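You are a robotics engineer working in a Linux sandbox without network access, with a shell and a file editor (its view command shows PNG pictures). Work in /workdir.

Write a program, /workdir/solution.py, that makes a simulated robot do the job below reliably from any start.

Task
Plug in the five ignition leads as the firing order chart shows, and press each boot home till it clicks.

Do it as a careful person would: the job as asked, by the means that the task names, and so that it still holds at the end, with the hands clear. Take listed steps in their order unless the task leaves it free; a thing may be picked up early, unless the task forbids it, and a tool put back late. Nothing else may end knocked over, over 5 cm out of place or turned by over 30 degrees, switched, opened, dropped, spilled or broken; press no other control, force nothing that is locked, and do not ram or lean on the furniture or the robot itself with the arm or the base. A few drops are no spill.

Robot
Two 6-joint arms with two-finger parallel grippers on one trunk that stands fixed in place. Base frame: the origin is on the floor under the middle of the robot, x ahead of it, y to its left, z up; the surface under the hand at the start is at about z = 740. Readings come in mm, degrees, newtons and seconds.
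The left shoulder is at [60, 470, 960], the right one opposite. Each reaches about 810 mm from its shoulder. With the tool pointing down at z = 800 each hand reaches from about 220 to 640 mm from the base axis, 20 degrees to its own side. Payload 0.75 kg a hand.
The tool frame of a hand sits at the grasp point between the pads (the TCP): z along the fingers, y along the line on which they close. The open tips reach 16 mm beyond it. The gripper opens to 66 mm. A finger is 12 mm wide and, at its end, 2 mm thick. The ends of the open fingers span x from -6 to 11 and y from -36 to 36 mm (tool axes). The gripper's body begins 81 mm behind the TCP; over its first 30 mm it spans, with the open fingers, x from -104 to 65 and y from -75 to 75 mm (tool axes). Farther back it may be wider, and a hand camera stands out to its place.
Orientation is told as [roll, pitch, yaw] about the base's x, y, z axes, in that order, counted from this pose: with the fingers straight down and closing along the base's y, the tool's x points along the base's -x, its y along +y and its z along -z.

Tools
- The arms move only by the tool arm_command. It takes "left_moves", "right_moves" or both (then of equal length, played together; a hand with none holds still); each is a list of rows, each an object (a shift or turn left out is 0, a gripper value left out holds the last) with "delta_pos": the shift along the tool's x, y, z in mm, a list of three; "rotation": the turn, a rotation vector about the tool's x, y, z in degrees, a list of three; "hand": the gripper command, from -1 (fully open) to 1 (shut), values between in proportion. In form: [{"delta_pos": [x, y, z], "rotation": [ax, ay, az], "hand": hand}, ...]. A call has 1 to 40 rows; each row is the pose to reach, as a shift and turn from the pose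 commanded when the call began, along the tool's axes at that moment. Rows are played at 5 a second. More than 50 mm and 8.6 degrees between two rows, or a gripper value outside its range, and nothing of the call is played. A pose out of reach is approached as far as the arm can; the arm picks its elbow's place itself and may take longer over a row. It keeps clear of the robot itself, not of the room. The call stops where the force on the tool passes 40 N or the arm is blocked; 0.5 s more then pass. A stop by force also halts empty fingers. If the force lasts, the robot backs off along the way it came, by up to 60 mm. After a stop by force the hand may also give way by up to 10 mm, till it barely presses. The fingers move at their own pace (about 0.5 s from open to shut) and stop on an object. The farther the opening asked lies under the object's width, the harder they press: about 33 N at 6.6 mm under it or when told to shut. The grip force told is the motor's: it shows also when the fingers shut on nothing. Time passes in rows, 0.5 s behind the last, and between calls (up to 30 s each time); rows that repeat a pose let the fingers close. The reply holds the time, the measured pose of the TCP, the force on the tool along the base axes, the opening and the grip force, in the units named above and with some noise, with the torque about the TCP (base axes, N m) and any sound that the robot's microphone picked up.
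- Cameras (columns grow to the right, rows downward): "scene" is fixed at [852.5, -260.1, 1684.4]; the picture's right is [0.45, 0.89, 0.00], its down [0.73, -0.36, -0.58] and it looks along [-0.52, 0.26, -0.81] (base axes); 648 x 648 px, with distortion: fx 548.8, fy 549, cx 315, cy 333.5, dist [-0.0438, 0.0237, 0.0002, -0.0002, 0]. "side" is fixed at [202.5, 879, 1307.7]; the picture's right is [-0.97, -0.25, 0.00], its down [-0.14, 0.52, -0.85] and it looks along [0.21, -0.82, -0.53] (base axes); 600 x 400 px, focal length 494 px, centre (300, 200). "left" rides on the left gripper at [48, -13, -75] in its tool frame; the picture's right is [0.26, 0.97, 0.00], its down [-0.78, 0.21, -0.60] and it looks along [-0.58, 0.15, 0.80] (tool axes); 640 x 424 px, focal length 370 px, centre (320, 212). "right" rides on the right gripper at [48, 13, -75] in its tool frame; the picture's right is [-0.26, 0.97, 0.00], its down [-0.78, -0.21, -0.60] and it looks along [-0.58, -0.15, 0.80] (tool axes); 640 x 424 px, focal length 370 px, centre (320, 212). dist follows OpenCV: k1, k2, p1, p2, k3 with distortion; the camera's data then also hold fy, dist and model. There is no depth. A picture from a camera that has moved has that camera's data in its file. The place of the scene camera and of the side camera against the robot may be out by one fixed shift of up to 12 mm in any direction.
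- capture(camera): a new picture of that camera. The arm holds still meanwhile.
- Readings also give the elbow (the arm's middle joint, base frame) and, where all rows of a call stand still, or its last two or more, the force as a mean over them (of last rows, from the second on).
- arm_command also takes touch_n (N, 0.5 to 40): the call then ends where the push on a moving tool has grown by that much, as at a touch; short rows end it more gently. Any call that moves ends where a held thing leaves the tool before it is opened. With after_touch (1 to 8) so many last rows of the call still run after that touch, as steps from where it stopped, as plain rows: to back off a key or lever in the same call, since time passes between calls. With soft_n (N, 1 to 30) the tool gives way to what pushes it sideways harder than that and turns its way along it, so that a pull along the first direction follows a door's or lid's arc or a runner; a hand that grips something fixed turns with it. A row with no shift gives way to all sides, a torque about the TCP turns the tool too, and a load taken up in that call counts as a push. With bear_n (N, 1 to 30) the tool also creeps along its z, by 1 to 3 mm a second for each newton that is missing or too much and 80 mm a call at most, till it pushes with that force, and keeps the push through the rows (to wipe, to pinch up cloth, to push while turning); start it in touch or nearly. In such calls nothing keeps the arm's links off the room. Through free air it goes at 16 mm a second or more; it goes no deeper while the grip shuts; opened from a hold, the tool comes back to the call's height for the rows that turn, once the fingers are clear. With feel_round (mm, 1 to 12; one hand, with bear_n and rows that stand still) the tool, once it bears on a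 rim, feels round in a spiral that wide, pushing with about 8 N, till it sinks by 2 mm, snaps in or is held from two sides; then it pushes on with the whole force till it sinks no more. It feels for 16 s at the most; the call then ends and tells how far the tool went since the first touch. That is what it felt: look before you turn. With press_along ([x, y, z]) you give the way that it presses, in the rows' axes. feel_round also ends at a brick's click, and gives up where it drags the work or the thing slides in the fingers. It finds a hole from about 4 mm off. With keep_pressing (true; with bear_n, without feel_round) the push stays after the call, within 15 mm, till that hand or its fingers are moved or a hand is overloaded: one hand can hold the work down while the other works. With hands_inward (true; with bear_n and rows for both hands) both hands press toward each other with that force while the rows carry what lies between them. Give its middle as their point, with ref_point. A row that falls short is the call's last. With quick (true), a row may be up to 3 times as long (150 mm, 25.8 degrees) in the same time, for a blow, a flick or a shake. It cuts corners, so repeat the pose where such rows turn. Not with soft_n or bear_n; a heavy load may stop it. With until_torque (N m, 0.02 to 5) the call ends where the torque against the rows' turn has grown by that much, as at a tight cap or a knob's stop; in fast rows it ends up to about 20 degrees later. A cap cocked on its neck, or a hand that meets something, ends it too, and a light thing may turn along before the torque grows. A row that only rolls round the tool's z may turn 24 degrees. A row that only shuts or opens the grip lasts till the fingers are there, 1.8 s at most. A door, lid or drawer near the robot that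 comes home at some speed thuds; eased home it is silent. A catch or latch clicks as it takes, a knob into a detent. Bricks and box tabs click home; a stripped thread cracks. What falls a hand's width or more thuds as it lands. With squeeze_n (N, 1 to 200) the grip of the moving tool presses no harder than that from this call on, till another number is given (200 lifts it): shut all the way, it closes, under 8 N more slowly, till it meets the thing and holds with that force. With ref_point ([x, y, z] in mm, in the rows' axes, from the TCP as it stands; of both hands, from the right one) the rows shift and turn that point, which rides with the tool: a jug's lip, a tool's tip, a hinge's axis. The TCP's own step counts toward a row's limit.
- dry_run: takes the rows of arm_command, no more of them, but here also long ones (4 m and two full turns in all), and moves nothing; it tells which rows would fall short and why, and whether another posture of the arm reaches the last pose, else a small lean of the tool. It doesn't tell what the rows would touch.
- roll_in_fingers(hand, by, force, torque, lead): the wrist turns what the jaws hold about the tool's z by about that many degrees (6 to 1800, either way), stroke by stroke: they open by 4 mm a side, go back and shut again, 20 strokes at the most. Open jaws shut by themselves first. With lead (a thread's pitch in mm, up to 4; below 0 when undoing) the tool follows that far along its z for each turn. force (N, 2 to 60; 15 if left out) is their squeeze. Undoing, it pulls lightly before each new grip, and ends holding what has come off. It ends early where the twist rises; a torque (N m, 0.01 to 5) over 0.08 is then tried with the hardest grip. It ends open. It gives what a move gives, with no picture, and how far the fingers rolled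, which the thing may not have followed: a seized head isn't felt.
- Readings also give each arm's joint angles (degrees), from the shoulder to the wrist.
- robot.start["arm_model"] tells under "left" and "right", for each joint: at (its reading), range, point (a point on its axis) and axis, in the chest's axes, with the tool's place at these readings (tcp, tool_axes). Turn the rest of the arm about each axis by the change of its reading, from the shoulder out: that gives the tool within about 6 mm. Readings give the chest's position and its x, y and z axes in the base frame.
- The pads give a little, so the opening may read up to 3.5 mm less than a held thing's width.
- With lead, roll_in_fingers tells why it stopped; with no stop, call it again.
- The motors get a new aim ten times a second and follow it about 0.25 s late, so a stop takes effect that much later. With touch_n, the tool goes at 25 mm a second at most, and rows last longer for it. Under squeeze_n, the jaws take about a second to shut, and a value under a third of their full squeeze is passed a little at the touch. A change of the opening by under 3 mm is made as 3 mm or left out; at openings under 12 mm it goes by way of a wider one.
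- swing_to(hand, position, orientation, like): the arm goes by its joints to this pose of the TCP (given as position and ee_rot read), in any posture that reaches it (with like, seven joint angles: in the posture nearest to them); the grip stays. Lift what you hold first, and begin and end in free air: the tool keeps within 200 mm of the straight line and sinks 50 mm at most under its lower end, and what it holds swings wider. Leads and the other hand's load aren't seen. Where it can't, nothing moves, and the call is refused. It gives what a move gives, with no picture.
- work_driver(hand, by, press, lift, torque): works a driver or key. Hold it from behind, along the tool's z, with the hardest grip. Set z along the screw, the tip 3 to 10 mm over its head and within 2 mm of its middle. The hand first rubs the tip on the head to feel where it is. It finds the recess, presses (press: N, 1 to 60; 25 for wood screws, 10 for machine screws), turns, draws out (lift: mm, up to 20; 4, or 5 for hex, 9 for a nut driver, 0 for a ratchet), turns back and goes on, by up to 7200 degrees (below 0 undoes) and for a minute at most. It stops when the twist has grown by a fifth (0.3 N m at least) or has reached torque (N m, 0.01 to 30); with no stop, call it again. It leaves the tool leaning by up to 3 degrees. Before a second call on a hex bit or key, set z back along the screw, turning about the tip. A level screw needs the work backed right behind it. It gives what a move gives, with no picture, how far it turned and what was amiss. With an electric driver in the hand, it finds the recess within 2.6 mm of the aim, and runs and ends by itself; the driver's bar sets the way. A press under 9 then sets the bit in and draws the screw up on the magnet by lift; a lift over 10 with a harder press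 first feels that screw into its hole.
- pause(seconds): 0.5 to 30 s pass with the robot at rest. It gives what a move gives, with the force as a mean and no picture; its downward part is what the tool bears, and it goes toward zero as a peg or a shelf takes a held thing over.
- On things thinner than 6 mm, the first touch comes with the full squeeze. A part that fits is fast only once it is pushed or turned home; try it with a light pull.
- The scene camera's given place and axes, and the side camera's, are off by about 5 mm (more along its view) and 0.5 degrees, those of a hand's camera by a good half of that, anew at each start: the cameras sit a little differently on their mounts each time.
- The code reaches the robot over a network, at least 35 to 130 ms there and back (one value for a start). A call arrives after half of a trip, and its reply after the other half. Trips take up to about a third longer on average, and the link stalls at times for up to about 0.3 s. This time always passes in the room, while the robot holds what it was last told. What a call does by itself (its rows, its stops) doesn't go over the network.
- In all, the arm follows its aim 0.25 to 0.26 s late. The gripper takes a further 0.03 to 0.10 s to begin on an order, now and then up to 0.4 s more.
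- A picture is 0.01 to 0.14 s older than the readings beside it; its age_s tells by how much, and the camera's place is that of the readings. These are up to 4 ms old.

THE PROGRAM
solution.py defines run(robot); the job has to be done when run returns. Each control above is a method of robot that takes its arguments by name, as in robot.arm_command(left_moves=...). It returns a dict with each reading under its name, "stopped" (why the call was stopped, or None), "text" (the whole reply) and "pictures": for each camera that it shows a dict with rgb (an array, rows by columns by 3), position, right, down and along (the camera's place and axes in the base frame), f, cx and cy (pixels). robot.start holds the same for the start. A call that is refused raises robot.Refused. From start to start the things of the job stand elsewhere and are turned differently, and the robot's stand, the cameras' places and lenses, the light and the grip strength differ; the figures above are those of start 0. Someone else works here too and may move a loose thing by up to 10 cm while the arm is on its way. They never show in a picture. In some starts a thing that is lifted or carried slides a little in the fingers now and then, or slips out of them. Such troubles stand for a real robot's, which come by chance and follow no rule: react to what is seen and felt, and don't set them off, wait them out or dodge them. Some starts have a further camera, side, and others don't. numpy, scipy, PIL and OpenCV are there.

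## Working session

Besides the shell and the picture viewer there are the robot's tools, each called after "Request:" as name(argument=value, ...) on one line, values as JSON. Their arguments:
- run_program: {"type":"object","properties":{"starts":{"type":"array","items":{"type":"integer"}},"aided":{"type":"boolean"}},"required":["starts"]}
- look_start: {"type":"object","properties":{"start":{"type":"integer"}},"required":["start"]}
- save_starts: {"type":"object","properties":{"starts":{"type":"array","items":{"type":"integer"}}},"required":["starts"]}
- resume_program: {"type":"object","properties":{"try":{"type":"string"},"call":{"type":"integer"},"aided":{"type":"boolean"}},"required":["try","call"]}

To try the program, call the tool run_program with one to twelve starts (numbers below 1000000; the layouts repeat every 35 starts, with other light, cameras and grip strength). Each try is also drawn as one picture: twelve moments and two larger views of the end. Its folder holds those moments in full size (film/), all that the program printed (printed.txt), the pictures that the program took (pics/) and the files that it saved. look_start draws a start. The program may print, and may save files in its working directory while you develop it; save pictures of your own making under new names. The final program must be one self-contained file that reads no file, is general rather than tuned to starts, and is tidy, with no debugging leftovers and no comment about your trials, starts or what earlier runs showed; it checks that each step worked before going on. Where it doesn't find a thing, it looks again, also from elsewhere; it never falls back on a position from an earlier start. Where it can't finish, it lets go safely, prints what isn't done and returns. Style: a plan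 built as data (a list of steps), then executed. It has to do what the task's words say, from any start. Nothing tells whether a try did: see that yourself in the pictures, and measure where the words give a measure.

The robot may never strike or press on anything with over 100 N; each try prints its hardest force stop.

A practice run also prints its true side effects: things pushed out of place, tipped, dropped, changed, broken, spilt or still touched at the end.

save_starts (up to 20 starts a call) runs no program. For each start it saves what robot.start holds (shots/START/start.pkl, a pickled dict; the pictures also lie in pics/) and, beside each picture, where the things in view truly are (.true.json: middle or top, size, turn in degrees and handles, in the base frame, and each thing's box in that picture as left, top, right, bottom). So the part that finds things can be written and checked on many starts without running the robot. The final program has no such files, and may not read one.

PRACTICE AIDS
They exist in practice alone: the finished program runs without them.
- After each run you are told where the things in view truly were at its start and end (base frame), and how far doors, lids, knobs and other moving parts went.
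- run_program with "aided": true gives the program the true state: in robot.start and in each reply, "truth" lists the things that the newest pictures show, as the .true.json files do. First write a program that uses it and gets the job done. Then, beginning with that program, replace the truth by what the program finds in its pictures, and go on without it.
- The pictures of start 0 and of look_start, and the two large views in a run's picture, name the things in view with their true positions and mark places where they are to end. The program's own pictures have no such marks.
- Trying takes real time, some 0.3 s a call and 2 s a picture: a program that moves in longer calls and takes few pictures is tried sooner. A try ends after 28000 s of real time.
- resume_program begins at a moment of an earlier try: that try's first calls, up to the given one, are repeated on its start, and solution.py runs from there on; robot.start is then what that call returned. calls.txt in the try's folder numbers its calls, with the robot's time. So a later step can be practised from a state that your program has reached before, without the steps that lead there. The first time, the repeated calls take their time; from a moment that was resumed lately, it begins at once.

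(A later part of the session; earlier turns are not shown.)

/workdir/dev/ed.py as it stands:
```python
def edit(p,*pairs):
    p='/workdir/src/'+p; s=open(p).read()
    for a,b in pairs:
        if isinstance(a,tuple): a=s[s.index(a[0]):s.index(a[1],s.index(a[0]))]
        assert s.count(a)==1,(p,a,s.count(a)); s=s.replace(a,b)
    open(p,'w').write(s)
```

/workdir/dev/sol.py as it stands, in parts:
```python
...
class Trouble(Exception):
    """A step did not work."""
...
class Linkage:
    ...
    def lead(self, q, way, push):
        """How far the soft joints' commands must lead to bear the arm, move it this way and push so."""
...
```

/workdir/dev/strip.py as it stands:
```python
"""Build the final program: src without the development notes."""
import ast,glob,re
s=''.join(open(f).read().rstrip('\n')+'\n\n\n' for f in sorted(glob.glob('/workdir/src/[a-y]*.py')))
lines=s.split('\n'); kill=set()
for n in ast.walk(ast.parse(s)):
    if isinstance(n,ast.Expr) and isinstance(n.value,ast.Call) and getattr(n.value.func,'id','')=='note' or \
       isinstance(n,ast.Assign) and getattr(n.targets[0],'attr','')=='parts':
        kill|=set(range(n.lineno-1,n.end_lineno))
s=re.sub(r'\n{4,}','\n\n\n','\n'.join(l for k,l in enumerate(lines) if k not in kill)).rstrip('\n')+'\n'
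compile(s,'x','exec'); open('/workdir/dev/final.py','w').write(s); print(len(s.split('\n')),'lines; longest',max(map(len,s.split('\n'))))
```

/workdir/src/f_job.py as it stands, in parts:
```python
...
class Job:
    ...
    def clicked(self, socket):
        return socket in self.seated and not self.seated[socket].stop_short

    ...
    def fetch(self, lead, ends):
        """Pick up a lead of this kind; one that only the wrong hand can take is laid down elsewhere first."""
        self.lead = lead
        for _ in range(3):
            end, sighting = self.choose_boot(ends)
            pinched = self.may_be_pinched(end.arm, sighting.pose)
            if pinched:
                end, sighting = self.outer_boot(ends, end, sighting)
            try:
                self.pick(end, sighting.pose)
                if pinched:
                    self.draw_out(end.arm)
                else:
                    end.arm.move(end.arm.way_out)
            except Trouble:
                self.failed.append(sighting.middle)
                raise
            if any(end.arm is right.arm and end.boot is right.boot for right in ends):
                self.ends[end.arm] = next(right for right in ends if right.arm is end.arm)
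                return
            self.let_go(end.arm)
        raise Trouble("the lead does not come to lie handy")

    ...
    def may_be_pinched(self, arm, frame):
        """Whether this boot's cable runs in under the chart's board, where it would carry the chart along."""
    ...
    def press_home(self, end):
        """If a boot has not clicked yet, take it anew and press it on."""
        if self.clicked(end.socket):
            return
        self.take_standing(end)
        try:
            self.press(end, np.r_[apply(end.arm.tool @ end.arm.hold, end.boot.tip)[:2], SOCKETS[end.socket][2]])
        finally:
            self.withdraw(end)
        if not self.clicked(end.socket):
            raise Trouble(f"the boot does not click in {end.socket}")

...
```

```bash
cd /workdir/dev; python3 - <<'E'
from ed import edit
edit('f_job.py',
('''            pinched = self.may_be_pinched(end.arm, sighting.pose)
''','''            pinched = colour == "red" and self.may_be_pinched(end.arm, sighting.pose)
'''),
('''        self.lead = lead
        for _ in range(3):''','''        self.lead, colour = lead, lead.boots[0].colour
        for _ in range(3):'''),
('''        if self.clicked(end.socket):
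            return
''','''        if self.clicked(end.socket):
            return
        if end.socket not in self.seated:
            raise Trouble(f"the boot does not stand in {end.socket}")
'''))
E
python3 strip.py; awk 'length>120 {print FILENAME": "FNR": "length": "$0}' ../src/*.py | grep -v "note("
```

```text
2033 lines; longest 126
../src/b_shapes.py: 179: 121:                       (self.pin_radius, 0), (self.pin_radius, self.pin - chamfer), (self.pin_radius - chamfer, self.pin))
../src/b_shapes.py: 185: 122:         for r, h in ((self.NECK, self.tail[2]), (self.radius, 0), (cones[-1].r0, cones[-1].h0), (cones[-1].r1, self.pin)):
../src/c_view.py: 161: 121:                 dv, du = np.degrees(np.subtract(np.unravel_index(votes.argmax(), votes.shape), reach) * 2.7 / view.focal)
../src/c_view.py: 209: 123:                 votes, shown = votes + values.reshape(len(places), -1).sum(1), shown + seen.reshape(len(places), -1).sum(1)
../src/c_view.py: 254: 122:               share(boot.pin_colour, (-p - 3, p + 3), (0.75 * boot.pin,)) + share(boot.pin_colour, (0,), (boot.pin + 5,)))
../src/c_view.py: 291: 122:         sums[0] += (np.eye(3) - 0.99 * np.outer(ray, ray) / (ray @ ray)) @ np.c_[np.eye(3), sighting.middle] / (ray @ ray)
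../src/c_view.py: 317: 123:             likely = likely * np.where(view.shows(view.project(points)), ramp(middle - (left + right) / 2, -0.1, 0.7), 0.4)
../src/c_view.py: 341: 122:             points = points[(size > (0.3 if colour == "brass" else 0.6)) & (size < 1.6) & (norm(points - view.eye) < 750)]
../src/e_room.py: 117: 124:     DANGLING = np.array([(150, 0, 0), (190, 0, -100), (150, 50, -200), (150, -50, -200), (120, 50, -280), (120, -50, -280)])
../src/e_room.py: 206: 121:             vias = [[self.via(A, B, share, min(k / 30, 1.5), random) for A, B in zip(starts, goals)] for share in shares]
../src/f_job.py: 22: 124:     found = sorted((pair for pair in found if pair[1].share > 0.3 and pair[1].count > 150), key=lambda pair: -pair[1].count)
../src/f_job.py: 39: 121:     """A way to take a boot: its angle to the fingers, the hand's roll about it, its depth in the jaws, their opening."""
../src/f_job.py: 153: 122:                 fit = fit_engine(view, view.pose, (6, 4, 3, 2)) if len(arm.sightings) > 3 else seek_engine_from_hand(view)
../src/f_job.py: 228: 121:                 if min(furniture_distance(hand[norm(hand - tool[:3, 3]) > 45], floor), least_distance(solids, hand)) > 6:
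../src/f_job.py: 256: 126:             found = [(worth * self.merit(end, view, sighting), end, sighting) for sighting in self.spot(view, end.boot, ways)]
../src/f_job.py: 320: 125:                 grasp = Grasp(end.angle, 0, BITE, np.clip(2 * free_flanks(view, boot, frame) - 7, 2 * boot.radius + 5.5, 34))
../src/f_job.py: 348: 125:         found = [(other._replace(arm=arm), seen) for view in views for seen in self.spot(view, other.boot, LYING, place, 75)]
../src/f_job.py: 378: 125:                    for out in (170, 420)] for lean, up in ((-35, 10), (-25, 25), (-10, 38), (5, 45)) for heading in (70, 40))
../src/f_job.py: 417: 122:         fits = [fit_boot(view, boot, guess, [5, 2, 1, 1, 2.5, 4]) for guess in [frame, *guesses[np.argsort(-scores)[:5]]]]
../src/f_job.py: 432: 124:             goals = [] if over is None else [pose(leaning(heading, lean * share), [*over[:2, 3], 28]) for share in (0.7, 0)]
../src/f_job.py: 460: 122:             self.try_to_go(arm, (pose(leaning(facing(arm.tool), lean), [*arm.tool[:2, 3], 380]) for lean in (15, 30, 45)))
../src/f_job.py: 466: 124:             self.try_to_go(arm, (pose(start[:3, :3] @ turn(share * tip), start[:3, 3]) for share in (1, 0.7, 0.4)), tries=1)
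../src/f_job.py: 512: 123:                     flaws = (0.13 * rubs + (angle - first) / (25 if end.boot is LONG else 60) + 0.5 * ramp(behind, 30, 130)
../src/f_job.py: 692: 123:         view, frames = arm.look(), [standing(SOCKETS[end.socket] + Z * (up + more), end.heading) for more in (0, -4, 4, 8)]
../src/f_job.py: 760: 121:         steps += [Step("the hands", self.let_go, (arm,)) for arm in self.arms if arm.boot and self.lead.name in given_up]
```

```bash
cd /workdir && ls dev src runs | head -150 && wc -l src/*.py && awk 'length>120 {print FILENAME": "FNR": "length}' src/*.py
```

```text
dev:
__pycache__
ba0.py
bases.pk
bfit0.py
bfit1.py
bfit2.py
build.sh
charts0.pk
charts1.pk
comp.py
comp2.py
devsol.py
dry.pk
dv.py
ed.py
edge0.py
eng.pkl
ex.py
exp.txt
exp_chart.py
exp_res.py
final.py
fr.py
kin0.py
kin1.py
lag.py
lib.py
o0.txt
o1.txt
pp.py
ps.py
rail.pk
reach.py
reach2.py
reach3.py
rec.py
res0.pkl
res1.pkl
resume_chart.py
sc0.py
sol.py
sol030.py
state0.pk
steps_chart.py
strip.py
summ.py
sv.py
t1.py
t10.py
t11.py
t12.py
t13.py
t14.py
t15.py
t16.py
t17.py
t18.py
t19.py
t2.py
t20.py
t21.py
t22.py
t23.py
t24.py
t25.py
t26.py
t27.py
t28.py
t3.py
t30.py
t31.py
t32.py
t33.py
t34.py
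t35.py
t36.py
t37.py
t38.py
t39.py
t4.py
t5.py
t6.py
t7.py
t8.py
t9.py
tri0.py
util.py

runs:
003_start0
004_start0
005_start1
005_start20
005_start5
006_start0
007_start0
007_start1
007_start20
007_start5
008_start0
009_start0
010_start0
011_start0
012_start0
013_start0
014_start0
015_start10
015_start12
015_start15
015_start16
015_start19
015_start3
016_start0
017_start0
018_start0
019_start0
020_start0
021_start0
022_start0
023_start0
024_start0
025_start0
026_start0
027_start0
028_start0
029_start0
030_start0
030_start1
031_start38
031_start45
031_start50
031_start51
031_start54
031_start63
033_start45
034_start41
034_start42
034_start43
034_start45
034_start50
034_start51
034_start54
034_start55
035_start43
035_start50
035_start51
035_start55
036_start37
036_start39
   123 src/a_geom.py
   225 src/b_shapes.py
   368 src/c_view.py
   326 src/d_arm.py
   213 src/e_room.py
   798 src/f_job.py
     4 src/z_dev.py
  2057 total
src/b_shapes.py: 179: 121
src/b_shapes.py: 185: 122
src/c_view.py: 161: 121
src/c_view.py: 209: 123
src/c_view.py: 254: 122
src/c_view.py: 291: 122
src/c_view.py: 317: 123
src/c_view.py: 341: 122
src/e_room.py: 117: 124
src/e_room.py: 206: 121
src/f_job.py: 22: 124
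src/f_job.py: 39: 121
src/f_job.py: 153: 122
src/f_job.py: 228: 121
src/f_job.py: 256: 126
src/f_job.py: 257: 121
src/f_job.py: 320: 125
src/f_job.py: 348: 125
src/f_job.py: 378: 125
src/f_job.py: 388: 125
src/f_job.py: 417: 122
src/f_job.py: 432: 124
src/f_job.py: 460: 122
src/f_job.py: 466: 124
src/f_job.py: 512: 123
src/f_job.py: 518: 126
src/f_job.py: 692: 123
src/f_job.py: 760: 121
```

```bash
cd /workdir && cat -n src/f_job.py | sed -n 1,420p
```

```text
     1	# -------------------------------------------------------------------- the job
     2	
     3	# heading (toward the arm's own side), lean, camera distance
     4	BEARING_VIEWS = ((-45, 5, 290), (-100, 5, 250), (-90, 40, 260), (-45, 30, 215), (5, 45, 235), (25, 5, 230),
     5	                 (-30, -25, 220))
     6	# Where the cameras look for loose boots: beside the engine, in front of it and farther out.
     7	BESIDE = {"left": [(-50, 210), (-50, 340), (-50, 460)], "right": [(-50, -330), (-50, -460), (-50, -580)]}
     8	IN_FRONT = {"left": [(-130, 100), (-140, 270), (-130, -30)], "right": [(-130, -200), (-140, -390), (-130, -70)]}
     9	FARTHER = {"left": [(110, 280), (110, 420), (20, 30)], "right": [(110, -400), (110, -540), (20, -130)]}
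    10	SEARCH = {colour: {name: first[name] + second[name] + FARTHER[name] for name in FARTHER}
    11	          for colour, first, second in (("red", BESIDE, IN_FRONT), ("black", IN_FRONT, BESIDE))}
    12	# About where the other boot hangs when this one is held: ahead of, left of and above the hand.
    13	HANG = {LONG: (90, 0, -215), SHORT: (105, 0, -305), BLACK: (180, 0, -175)}
    14	# Views of a hanging boot: heading (toward the other hand), lean, distance, how far off the boot may be.
    15	WIDE_VIEWS = ((80, 40, 320, 150), (105, 40, 320, 150), (55, 40, 320, 150), (80, 25, 420, 200))
    16	NEAR_VIEWS = ((60, 42, 220, 60), (105, 42, 220, 60), (82, 58, 220, 60), (125, 35, 220, 60), (40, 35, 220, 60))
    17	
    18	
    19	def find_engine(pictures):
    20	    """The base frame's pose in the engine's frame, from the fixed cameras."""
    21	    found = [seek_engine_on_table(pictures[name]) for name in ("scene", "side") if name in pictures]
    22	    found = sorted((pair for pair in found if pair[1].share > 0.3 and pair[1].count > 150), key=lambda pair: -pair[1].count)
    23	    if not found:
    24	        return None
    25	    place = np.mean([T for T, _ in found if norm(T[:2, 3] - found[0][0][:2, 3]) < 50], axis=0)
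    26	    return inverse(pose(turn(Z * heading_of(place[:3, 0])), [*place[:2, 3], TABLE_Z]))
    27	
    28	
    29	def free_flanks(view, boot, frame):
    30	    """How far from a lying boot's axis there is nothing but table, on its narrower side."""
    31	    offsets = np.arange(boot.radius + 2, 25)
    32	    points = np.array([[[side * u, 0, h] for side in (1, -1) for h in range(-22, 0, 3)] for u in offsets])
    33	    pixels = view.project(apply(frame, points))
    34	    taken = (view.sample(pixels, view.colours["red"]) > 0.5) & view.shows(pixels)
    35	    return offsets[np.argmax(np.r_[taken.sum(1)[:-1] > 1, True])]
    36	
    37	
    38	class Grasp(namedtuple("Grasp", "angle roll bite opening")):
    39	    """A way to take a boot: its angle to the fingers, the hand's roll about it, its depth in the jaws, their opening."""
    40	
    41	    @property
    42	    def hold(self):
    43	        return hold_for(self.angle, self.bite)
    44	
    45	    def tool(self, frame, back=0):
    46	        """The tool's pose at a boot with this frame, or this far short of it."""
    47	        return frame @ nudge([0, 0, self.roll, 0, 0, 0]) @ shifted(inverse(self.hold), back * Y)
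    48	
    49	    def unlike(self, other):
    50	        return np.abs(np.subtract(self, other)) @ [1, 0.5, 4, 0.3]
    51	
    52	
    53	Side = namedtuple("Side", "rating frame grasp")
    54	
    55	
    56	class Job:
    57	    def __init__(self, robot):
    58	        self.robot, self.random = robot, np.random.default_rng(0)
    59	        self.arms, self.order, self.lead, self.seated, self.ends = [], [], None, {}, {}
    60	        self.empty, self.failed, self.joins, self.draws = Counter(), [], 0, 0
    61	        self.views, self.chart, self.freed = [], None, []
    62	
    63	    @property
    64	    def done(self):
    65	        return [lead for lead in LEADS if all(socket in self.seated for socket in lead.sockets)]
    66	
    67	    def clicked(self, socket):
    68	        return socket in self.seated and not self.seated[socket].stop_short
    69	
    70	    # Getting about
    71	
    72	    @property
    73	    def solids(self):
    74	        return [solid for socket, end in self.seated.items() for solid in seated_solids(end.boot, socket)]
    75	
    76	    @property
    77	    def anchor(self):
    78	        """Where a lead that is plugged in at one end is fast."""
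    79	        sockets = self.lead.sockets if self.lead else ()
    80	        return next((SOCKETS[socket] + 60 * Z for socket in sockets if socket in self.seated), None)
    81	
    82	    def room(self, arms, cables=()):
    83	        return Room(arms, self.solids, [*map(arch_of, self.done), *cables], self.anchor, self.lead and self.lead.length)
    84	
    85	    def travel(self, arms, choices, cables=(), tries=120):
    86	        """Go through free air to the first choice (a goal for each arm) that can be reached; gives it, or None."""
    87	        room = self.room(arms, cables)
    88	        for goals in choices:
    89	            route = room.route(goals, self.random, tries)
    90	            if route:
    91	                for arm in arms:
    92	                    arm.way_out = None
    93	                move(arms, route)
    94	                for arm in arms:
    95	                    if not arm.in_step:
    96	                        arm.swing(arm.aim)
    97	                return goals
    98	        return None
    99	
   100	    def try_to_go(self, arm, goals, cables=(), tries=120):
   101	        reached = self.travel([arm], ([goal] for goal in goals), cables, tries)
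   102	        return reached and reached[0]
   103	
   104	    def go(self, arm, goals, cables=()):
   105	        goal = self.try_to_go(arm, goals, cables)
   106	        if goal is None:
   107	            raise Trouble(f"the {arm.name} arm finds no free way")
   108	        return goal
   109	
   110	    @staticmethod
   111	    def parking(arm):
   112	        return pose(DOWN, apply(arm.base, arm.links.points[1]) + [270, -40 * arm.side, 70])
   113	
   114	    def park(self, arm):
   115	        if norm(arm.tool[:3, 3] - self.parking(arm)[:3, 3]) > 80:
   116	            self.go(arm, [shifted(self.parking(arm), Z * up) for up in (0, 50)])
   117	
   118	    def clear_hands(self):
   119	        """Open each hand that holds no boot, draw it back the way it came and park it."""
   120	        for arm in self.arms:
   121	            if not arm.boot:
   122	                if not arm.opening:
   123	                    arm.grip(RELEASE)
   124	                if arm.way_out is not None:
   125	                    way_out, arm.way_out = arm.way_out, None
   126	                    arm.move(way_out)
   127	                self.park(arm)
   128	
   129	    # Getting ready
   130	
   131	    def find_bearings(self):
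   132	        pictures = self.robot.start["pictures"]
   133	        base = find_engine(pictures)
   134	        if base is None:
   135	            base = find_engine(self.robot.capture(camera="scene")["pictures"])
   136	        if base is None:
   137	            raise Trouble("the engine is not to be seen")
   138	        self.arms = [Arm(self.robot, name, base) for name in ("left", "right")]
   139	        self.arms[0].other, self.arms[1].other = self.arms[::-1]
   140	        for arm in self.arms:
   141	            arm.swing(arm.posture(self.parking(arm)))
   142	
   143	    def calibrate(self, side):
   144	        """Look at the engine from several sides to learn an arm's errors."""
   145	        arm, target, hues = self.arms[side], np.array([30, (10, -95)[side], 65]), []
   146	        for heading, lean, distance in BEARING_VIEWS:
   147	            goals = (arm.aimed(leaning(arm.side * heading, lean + more), target, distance) for more in range(0, 45, 5))
   148	            if self.try_to_go(arm, (goal for goal in goals if goal[2, 3] > 150), tries=12) is not None:
   149	                arm.rest()
   150	                if not arm.sightings:
   151	                    arm.measure_mount()
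   152	                view = arm.look()
   153	                fit = fit_engine(view, view.pose, (6, 4, 3, 2)) if len(arm.sightings) > 3 else seek_engine_from_hand(view)
   154	                note("cal", arm.name, heading, lean, gap(view.pose, fit.pose), round(fit.count), round(fit.share, 2))
   155	                if fit.share > 0.33 and fit.count > 70:
   156	                    arm.learn(fit)
   157	                    view.pose = fit.pose
   158	                    hues.append(view.table_hues())
   159	                    self.views.append(view)
   160	        self.park(arm)
   161	        if len(arm.sightings) < 4:
   162	            raise Trouble(f"the {arm.name} hand's camera does not find the engine")
   163	        arm.tan = np.median(np.concatenate(hues), axis=0)
   164	
   165	    def find_chart(self):
   166	        """Find the chart in the views of the engine, or else in new ones from above."""
   167	        for _ in range(2):
   168	            views = self.views or [self.survey(arm, (170, 160 * arm.side - 60)) for arm in self.arms]
   169	            views, self.views = [view for view in views if view], []
   170	            for view in views:
   171	                view.cover(block(*HEAD, 400))
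   172	            chart, share = seek_chart(views) if views else (None, 0)
   173	            note("chart", chart[:3, 3], heading_of(chart[:3, 0]), share)
   174	            if share > 0.2:
   175	                self.chart = chart
   176	                return
   177	        print("the chart is not to be seen")
   178	
   179	    def choose_order(self):
   180	        self.order = [(lead, ends) for lead, ends in arrange(self.arms, LEADS, []) if ends]
   181	        note("order", [[(e.arm.name, e.socket, e.heading, e.angle) for e in ends] for _, ends in self.order])
   182	
   183	    # Picking a lead up
   184	
   185	    def spot(self, view, boot, ways, near=None, within=np.inf):
   186	        """Loose boots in a picture."""
   187	        def allowed(points):
   188	            close = norm(points - near) < within if near is not None else True
   189	            return close & (points[:, 2] > -15) & ~hidden(points + 2 * Z, view.eye, ENGINE.solids + self.solids)
   190	
   191	        return [sighting for sighting in spot_boots(view, boot, ways, allowed)
   192	                if least_distance(ENGINE.solids + self.solids, sighting.middle[None]) > 0]
   193	
   194	    def spot_again(self, view, boot, frame, within):
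   195	        """The best sighting of a boot that was seen about here before."""
   196	        place, found = apply(frame, -10 * Z), [sight_boot(view, boot, frame, [6, 10, 1, 8, 8, 8], 5)]
   197	        if found[0].score < 0.7:
   198	            found += self.spot(view, boot, ANY_WAY, place, within)
   199	        best = max(found, key=lambda s: s.score - norm(s.middle - place) / within / 3)
   200	        note("refind", gap(frame, best.pose), [round(float(s.score), 2) for s in found])
   201	        return best
   202	
   203	    def survey(self, arm, target):
   204	        """Look down on a part of the table; gives None if the arm cannot."""
   205	        out = heading_of(np.subtract(target, apply(arm.base, arm.links.points[1])[:2]))
   206	        goals = (arm.aimed(leaning(out * share, lean), [*target, 5], distance, 10)
   207	                 for distance in (380, 450) for lean in (-22, -10, 0, 10, 25) for share in (0.3, 1))
   208	        self.park(arm.other)
   209	        arm.opening = OPEN
   210	        return None if self.try_to_go(arm, goals, tries=30) is None else arm.look()
   211	
   212	    def grasps(self, end, frame, liked):
   213	        """The ways to take a boot that lies on something, those most like the given one first."""
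   214	        arm, middle = end.arm, apply(frame, -10 * Z)
   215	        room, solids, floor = self.room([arm]), self.solids + [arm.slab], min(0, middle[2] - end.boot.radius)
   216	        choices = product({*(end.angle + np.array([0, 3, 7, 12, 20])), 80, 90},
   217	                          {side * roll for side in (1, -1) for roll in (0, 8, 12, 16, 20, 25, 30, 40, 50, 75)},
   218	                          (BITE, 6.5, 5, 3.8, 2.8), {liked.opening, 2 * end.boot.radius + 5.5})
   219	        tried, cramped = set(), []
   220	        for grasp in sorted((Grasp(*choice) for choice in choices), key=liked.unlike):
   221	            key = grasp._replace(bite=0)
   222	            if key in tried:
   223	                continue
   224	            tool, above = grasp.tool(frame), grasp.tool(frame, 75)
   225	            hand = apply(tool, hand_points(2 * round(grasp.opening / 2), arm.side))
   226	            if furniture_distance(hand, floor) > 0.4:
   227	                tried.add(key)
   228	                if min(furniture_distance(hand[norm(hand - tool[:3, 3]) > 45], floor), least_distance(solids, hand)) > 6:
   229	                    ease, path = arm.follow([above, tool], arm.posture(above))
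   230	                    if ease > 0 and room.margins(path[:1]).min() > -15:
   231	                        resting, moving = (arm.slab_gap(arm.command_for(path[-1], way), grasp.opening)
   232	                                           for way in (0, np.sign(path[-1] - path[-2])))
   233	                        if min(resting, moving) > 2:
   234	                            yield grasp
   235	                        elif resting > 0:
   236	                            cramped.append((-min(resting, moving), grasp))
   237	        yield from (grasp for _, grasp in sorted(cramped))
   238	
   239	    def failures_at(self, place):
   240	        return sum(norm(place - other) < 20 for other in self.failed)
   241	
   242	    def merit(self, end, view, sighting):
   243	        """How good a boot is to pick up (0 to 1)."""
   244	        best = Grasp(end.angle, 0, BITE, 28)
   245	        grasp = next(self.grasps(end, sighting.pose, best), None)
   246	        if grasp is None:
   247	            return 0
   248	        return (ramp(sighting.score, 0, 0.55) * (0.3 + 0.7 * ramp(free_flanks(view, end.boot, sighting.pose), 11, 18))
   249	                * (1 - 0.6 * ramp(best.unlike(grasp), 0, 45)) * 0.4 ** self.failures_at(sighting.middle))
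   250	
   251	    def choose_boot(self, ends):
   252	        """Look over the table for a handy boot; failing one, for any of this kind of lead that a hand can take."""
   253	        colour, rated, views = ends[0].boot.colour, [(0, None, None)], []
   254	
   255	        def rate(end, view, ways, worth):
   256	            found = [(worth * self.merit(end, view, sighting), end, sighting) for sighting in self.spot(view, end.boot, ways)]
   257	            note("survey", end.arm.name, end.boot.pin, [(round(m, 2), round(s.score, 2), s.middle) for m, _, s in found])
   258	            rated.extend(found)
   259	            rated.sort(key=lambda choice: -choice[0])
   260	            return bool(found)
   261	
   262	        places = [(end, place) for places in zip(*(SEARCH[colour][end.arm.name] for end in ends[::-1]))
   263	                  for end, place in zip(ends[::-1], places)]
   264	        for k, (end, place) in enumerate(sorted(places, key=lambda choice: self.empty[colour, choice[1]])):
   265	            view = self.survey(end.arm, place)
   266	            self.empty[colour, place] += view is None or not rate(end, view, LYING, 1)
   267	            views += [(end.arm, view)] if view else []
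   268	            if rated[0][0] > max(0.9 - 0.12 * k, 0.15):
   269	                return rated[0][1:]
   270	        for (arm, view), end in product(views, ends):
   271	            rate(end._replace(arm=arm), view, ANY_WAY, 0.8 if end.arm is arm else 0.4)
   272	        if rated[0][1] is None:
   273	            raise Trouble(f"no {colour} boot lies within reach")
   274	        return rated[0][1:]
   275	
   276	    def fetch(self, lead, ends):
   277	        """Pick up a lead of this kind; one that only the wrong hand can take is laid down elsewhere first."""
   278	        self.lead, colour = lead, lead.boots[0].colour
   279	        for _ in range(3):
   280	            end, sighting = self.choose_boot(ends)
   281	            pinched = colour == "red" and self.may_be_pinched(end.arm, sighting.pose)
   282	            if pinched:
   283	                end, sighting = self.outer_boot(ends, end, sighting)
   284	            try:
   285	                self.pick(end, sighting.pose)
   286	                if pinched:
   287	                    self.draw_out(end.arm)
   288	                else:
   289	                    end.arm.move(end.arm.way_out)
   290	            except Trouble:
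   291	                self.failed.append(sighting.middle)
   292	                raise
   293	            if any(end.arm is right.arm and end.boot is right.boot for right in ends):
   294	                self.ends[end.arm] = next(right for right in ends if right.arm is end.arm)
   295	                return
   296	            self.let_go(end.arm)
   297	        raise Trouble("the lead does not come to lie handy")
   298	
   299	    def pick(self, end, frame):
   300	        """Close the hand round a boot that lies here."""
   301	        arm, boot, grasp = end.arm, end.boot, Grasp(end.angle, 0, BITE, 34)
   302	        self.park(arm.other)
   303	        for height, within in ((75, 60), (28, 20), (0, 0)):
   304	            grasp = next(self.grasps(end, frame, grasp._replace(bite=BITE)), None)
   305	            if grasp is None:
   306	                raise Trouble("there is no room to take the boot")
   307	            arm.opening = 34 if height == 75 else grasp.opening
   308	            if height == 75 or norm(gap(arm.tool, grasp.tool(frame))[:3]) > 20:
   309	                self.go(arm, [grasp.tool(frame, 75)])
   310	            arm.way_out = grasp.tool(frame, 75)
   311	            if height < 75:
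   312	                arm.settle(grasp.tool(frame, height), 1.5 if height or grasp.bite > 5 else 0.7)
   313	            if height:
   314	                view = arm.look()
   315	                seen = self.spot_again(view, boot, frame, within)
   316	                if seen.score < 0.3:
   317	                    raise Trouble("the boot is no longer where it was")
   318	                frame = boot_pose(seen.pose[:3, 3], seen.pose[:3, 2])
   319	            if height == 75:
   320	                grasp = Grasp(end.angle, 0, BITE, np.clip(2 * free_flanks(view, boot, frame) - 7, 2 * boot.radius + 5.5, 34))
   321	        note("grasp", grasp)
   322	        self.close(end, grasp.hold)
   323	
   324	    # Freeing a lead from under the chart
   325	
   326	    def chart_corner(self, arm):
   327	        return apply(self.chart, CHART_HALF * arm.side * Y)
   328	
   329	    def may_be_pinched(self, arm, frame):
   330	        """Whether this boot's cable runs in under the chart's board, where it would carry the chart along."""
   331	        if self.chart is None or arm in self.freed or norm(self.chart_corner(arm) - apply(frame, -190 * Z)) > 120:
   332	            return False
   333	        if self.draws:
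   334	            self.find_chart()
   335	        view = self.survey(arm, self.chart_corner(arm)[:2] - [30, 0])
   336	        if view is None:
   337	            return False
   338	        points = np.array([apply(self.chart, (CHART_HALF - inward) * arm.side * Y) - ahead * X
   339	                           for inward in range(0, 110, 2) for ahead in (2, 5, 8)])
   340	        pixels = view.project(points[~hidden(points, view.eye, ENGINE.solids + self.solids)])
   341	        note("pinch", view.shows(pixels).sum(), (view.sample(pixels, view.colours["red"]) * view.shows(pixels)).sum())
   342	        return (view.sample(pixels, view.colours["red"]) * view.shows(pixels)).sum() > 2
   343	
   344	    def outer_boot(self, ends, end, sighting):
   345	        """The outer one of this lead's boots; drawn by the inner one, the cable would hook round the board's corner."""
   346	        arm, place, other = end.arm, sighting.middle, next(other for other in ends if other.boot is not end.boot)
   347	        views = [view for view in (sighting.view, self.survey(arm, place[:2] + [0, 40 * arm.side])) if view]
   348	        found = [(other._replace(arm=arm), seen) for view in views for seen in self.spot(view, other.boot, LYING, place, 75)]
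   349	        note("outer", [(s.middle, s.score) for _, s in found])
   350	        return max([(end, sighting)] + found, key=lambda choice: arm.side * choice[1].middle[1] + 20 * choice[1].score)
   351	
   352	    def hold_chart(self, arm):
   353	        """Press on the chart's top edge with the side of the fingers; tells whether the arm gets there."""
   354	        shoulder, point, arm.opening = apply(arm.base, arm.links.points[1]), np.array([12, 0, 2]), 6
   355	        for inward, lean in product((100, 70, 45, 25, 15, 9), (75, 78, 82, 90)):
   356	            place = apply(self.chart, [1.5, arm.side * (CHART_HALF - inward), CHART_HEIGHT])
   357	            axes = leaning(heading_of(place - shoulder), lean)
   358	            tool = pose(axes, place - axes @ point)
   359	            starts = [shifted(tool, [-back, 0, 50]) for back in (60, 100, 140)]
   360	            if arm.posture(tool) is not None and self.try_to_go(arm, starts) is not None:
   361	                break
   362	        else:
   363	            return False
   364	        arm.way_out = arm.tool
   365	        move([arm], [[shifted(tool, Z * up)] for up in (25, 4)])
   366	        for force in (3, 10, 20, 30):
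   367	            arm.push(tool, point, force * (0.2 * arm.side * Y - Z))
   368	            note("chart held", inward, lean, arm.tool[:3, 3] - tool[:3, 3], arm.force)
   369	            if arm.tool[2, 3] < tool[2, 3] - 8:
   370	                raise Trouble(f"the {arm.name} hand has missed the chart's edge")
   371	        return True
   372	
   373	    def draw_out(self, arm):
   374	        """Draw the held lead out sideways from under the chart's board, while the other hand holds the chart."""
   375	        corner, self.draws = self.chart_corner(arm), self.draws + 1
   376	        ways = ([shifted(arm.tool, 15 * (X + Z))]
   377	                + [pose(leaning(-arm.side * heading, lean), corner + [-0.28 * out, arm.side * out, 15 + up])
   378	                   for out in (170, 420)] for lean, up in ((-35, 10), (-25, 25), (-10, 38), (5, 45)) for heading in (70, 40))
   379	        way = next((way for way in ways if arm.follow([arm.tool, *way], arm.q)[0] > 3), None)
   380	        try:
   381	            if way is None or not self.hold_chart(arm.other):
   382	                if self.draws < 3:  # a cable that merely touches the board is clear of it after a short tug
   383	                    arm.move(shifted(arm.tool, [-15, 0, 3]))
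   384	                raise Trouble("the lead lies against the chart, and the chart cannot be held")
   385	            move([arm], [[T] for T in way[:2]])
   386	            for T, in sweep([[T] for T in way[1:]], 16, 10):
   387	                arm.move(T)
   388	                note("drawn", arm.tool[:3, 3], T[:3, 3] - arm.tool[:3, 3], arm.force, arm.other.tool[:3, 3], arm.other.force)
   389	                if norm(T[:3, 3] - corner) > 320 and norm(gap(arm.tool, T)[3:]) < 10:
   390	                    break
   391	            else:
   392	                raise Trouble("the lead does not come out from under the chart")
   393	            self.freed.append(arm)
   394	            self.lift(arm)
   395	        except Trouble:
   396	            arm.move(arm.tool)
   397	            arm.way_out = shifted(arm.tool, 70 * Z)
   398	            arm.grip(RELEASE)
   399	            raise
   400	        self.clear_hands()
   401	
   402	    def close(self, end, hold):
   403	        arm, opening = end.arm, end.arm.opening
   404	        arm.grip(0)
   405	        note("width", arm.width)
   406	        if not 2 * end.boot.radius - 4.5 < arm.width < 2 * end.boot.radius + 1.5:
   407	            arm.grip(opening)
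   408	            raise Trouble(f"the {arm.name} hand did not close on the boot alone")
   409	        arm.boot, arm.hold, self.ends[arm], self.joins = end.boot, hold, end, 0
   410	
   411	    def measure_hold(self, arm):
   412	        """See how the boot sits in the fingers; gives the picture, or None if the boot is not made out."""
   413	        view, boot, frame = arm.look(), arm.boot, arm.tool @ arm.hold
   414	        guesses = np.array([frame @ nudge([pivot, 0, 0, 0, bite, slide]) for pivot in range(-40, 41, 8)
   415	                            for bite in range(-9, 10, 3) for slide in range(-18, 19, 3)])
   416	        scores = likeness(view, boot, guesses[:, :3, 3], guesses[:, :3, 2])
   417	        fits = [fit_boot(view, boot, guess, [5, 2, 1, 1, 2.5, 4]) for guess in [frame, *guesses[np.argsort(-scores)[:5]]]]
   418	        best = fit_boot(view, boot, max(fits, key=lambda fit: fit.count).pose, [5, 2, 1, 1, 2.5, 4], 1)
   419	        note("hold", arm.name, gap(frame, best.pose), round(best.share, 2), [round(f.count) for f in fits], arm.width)
   420	        if best.share < 0.33 or arm.width < 2 * boot.radius - 5.5:
```

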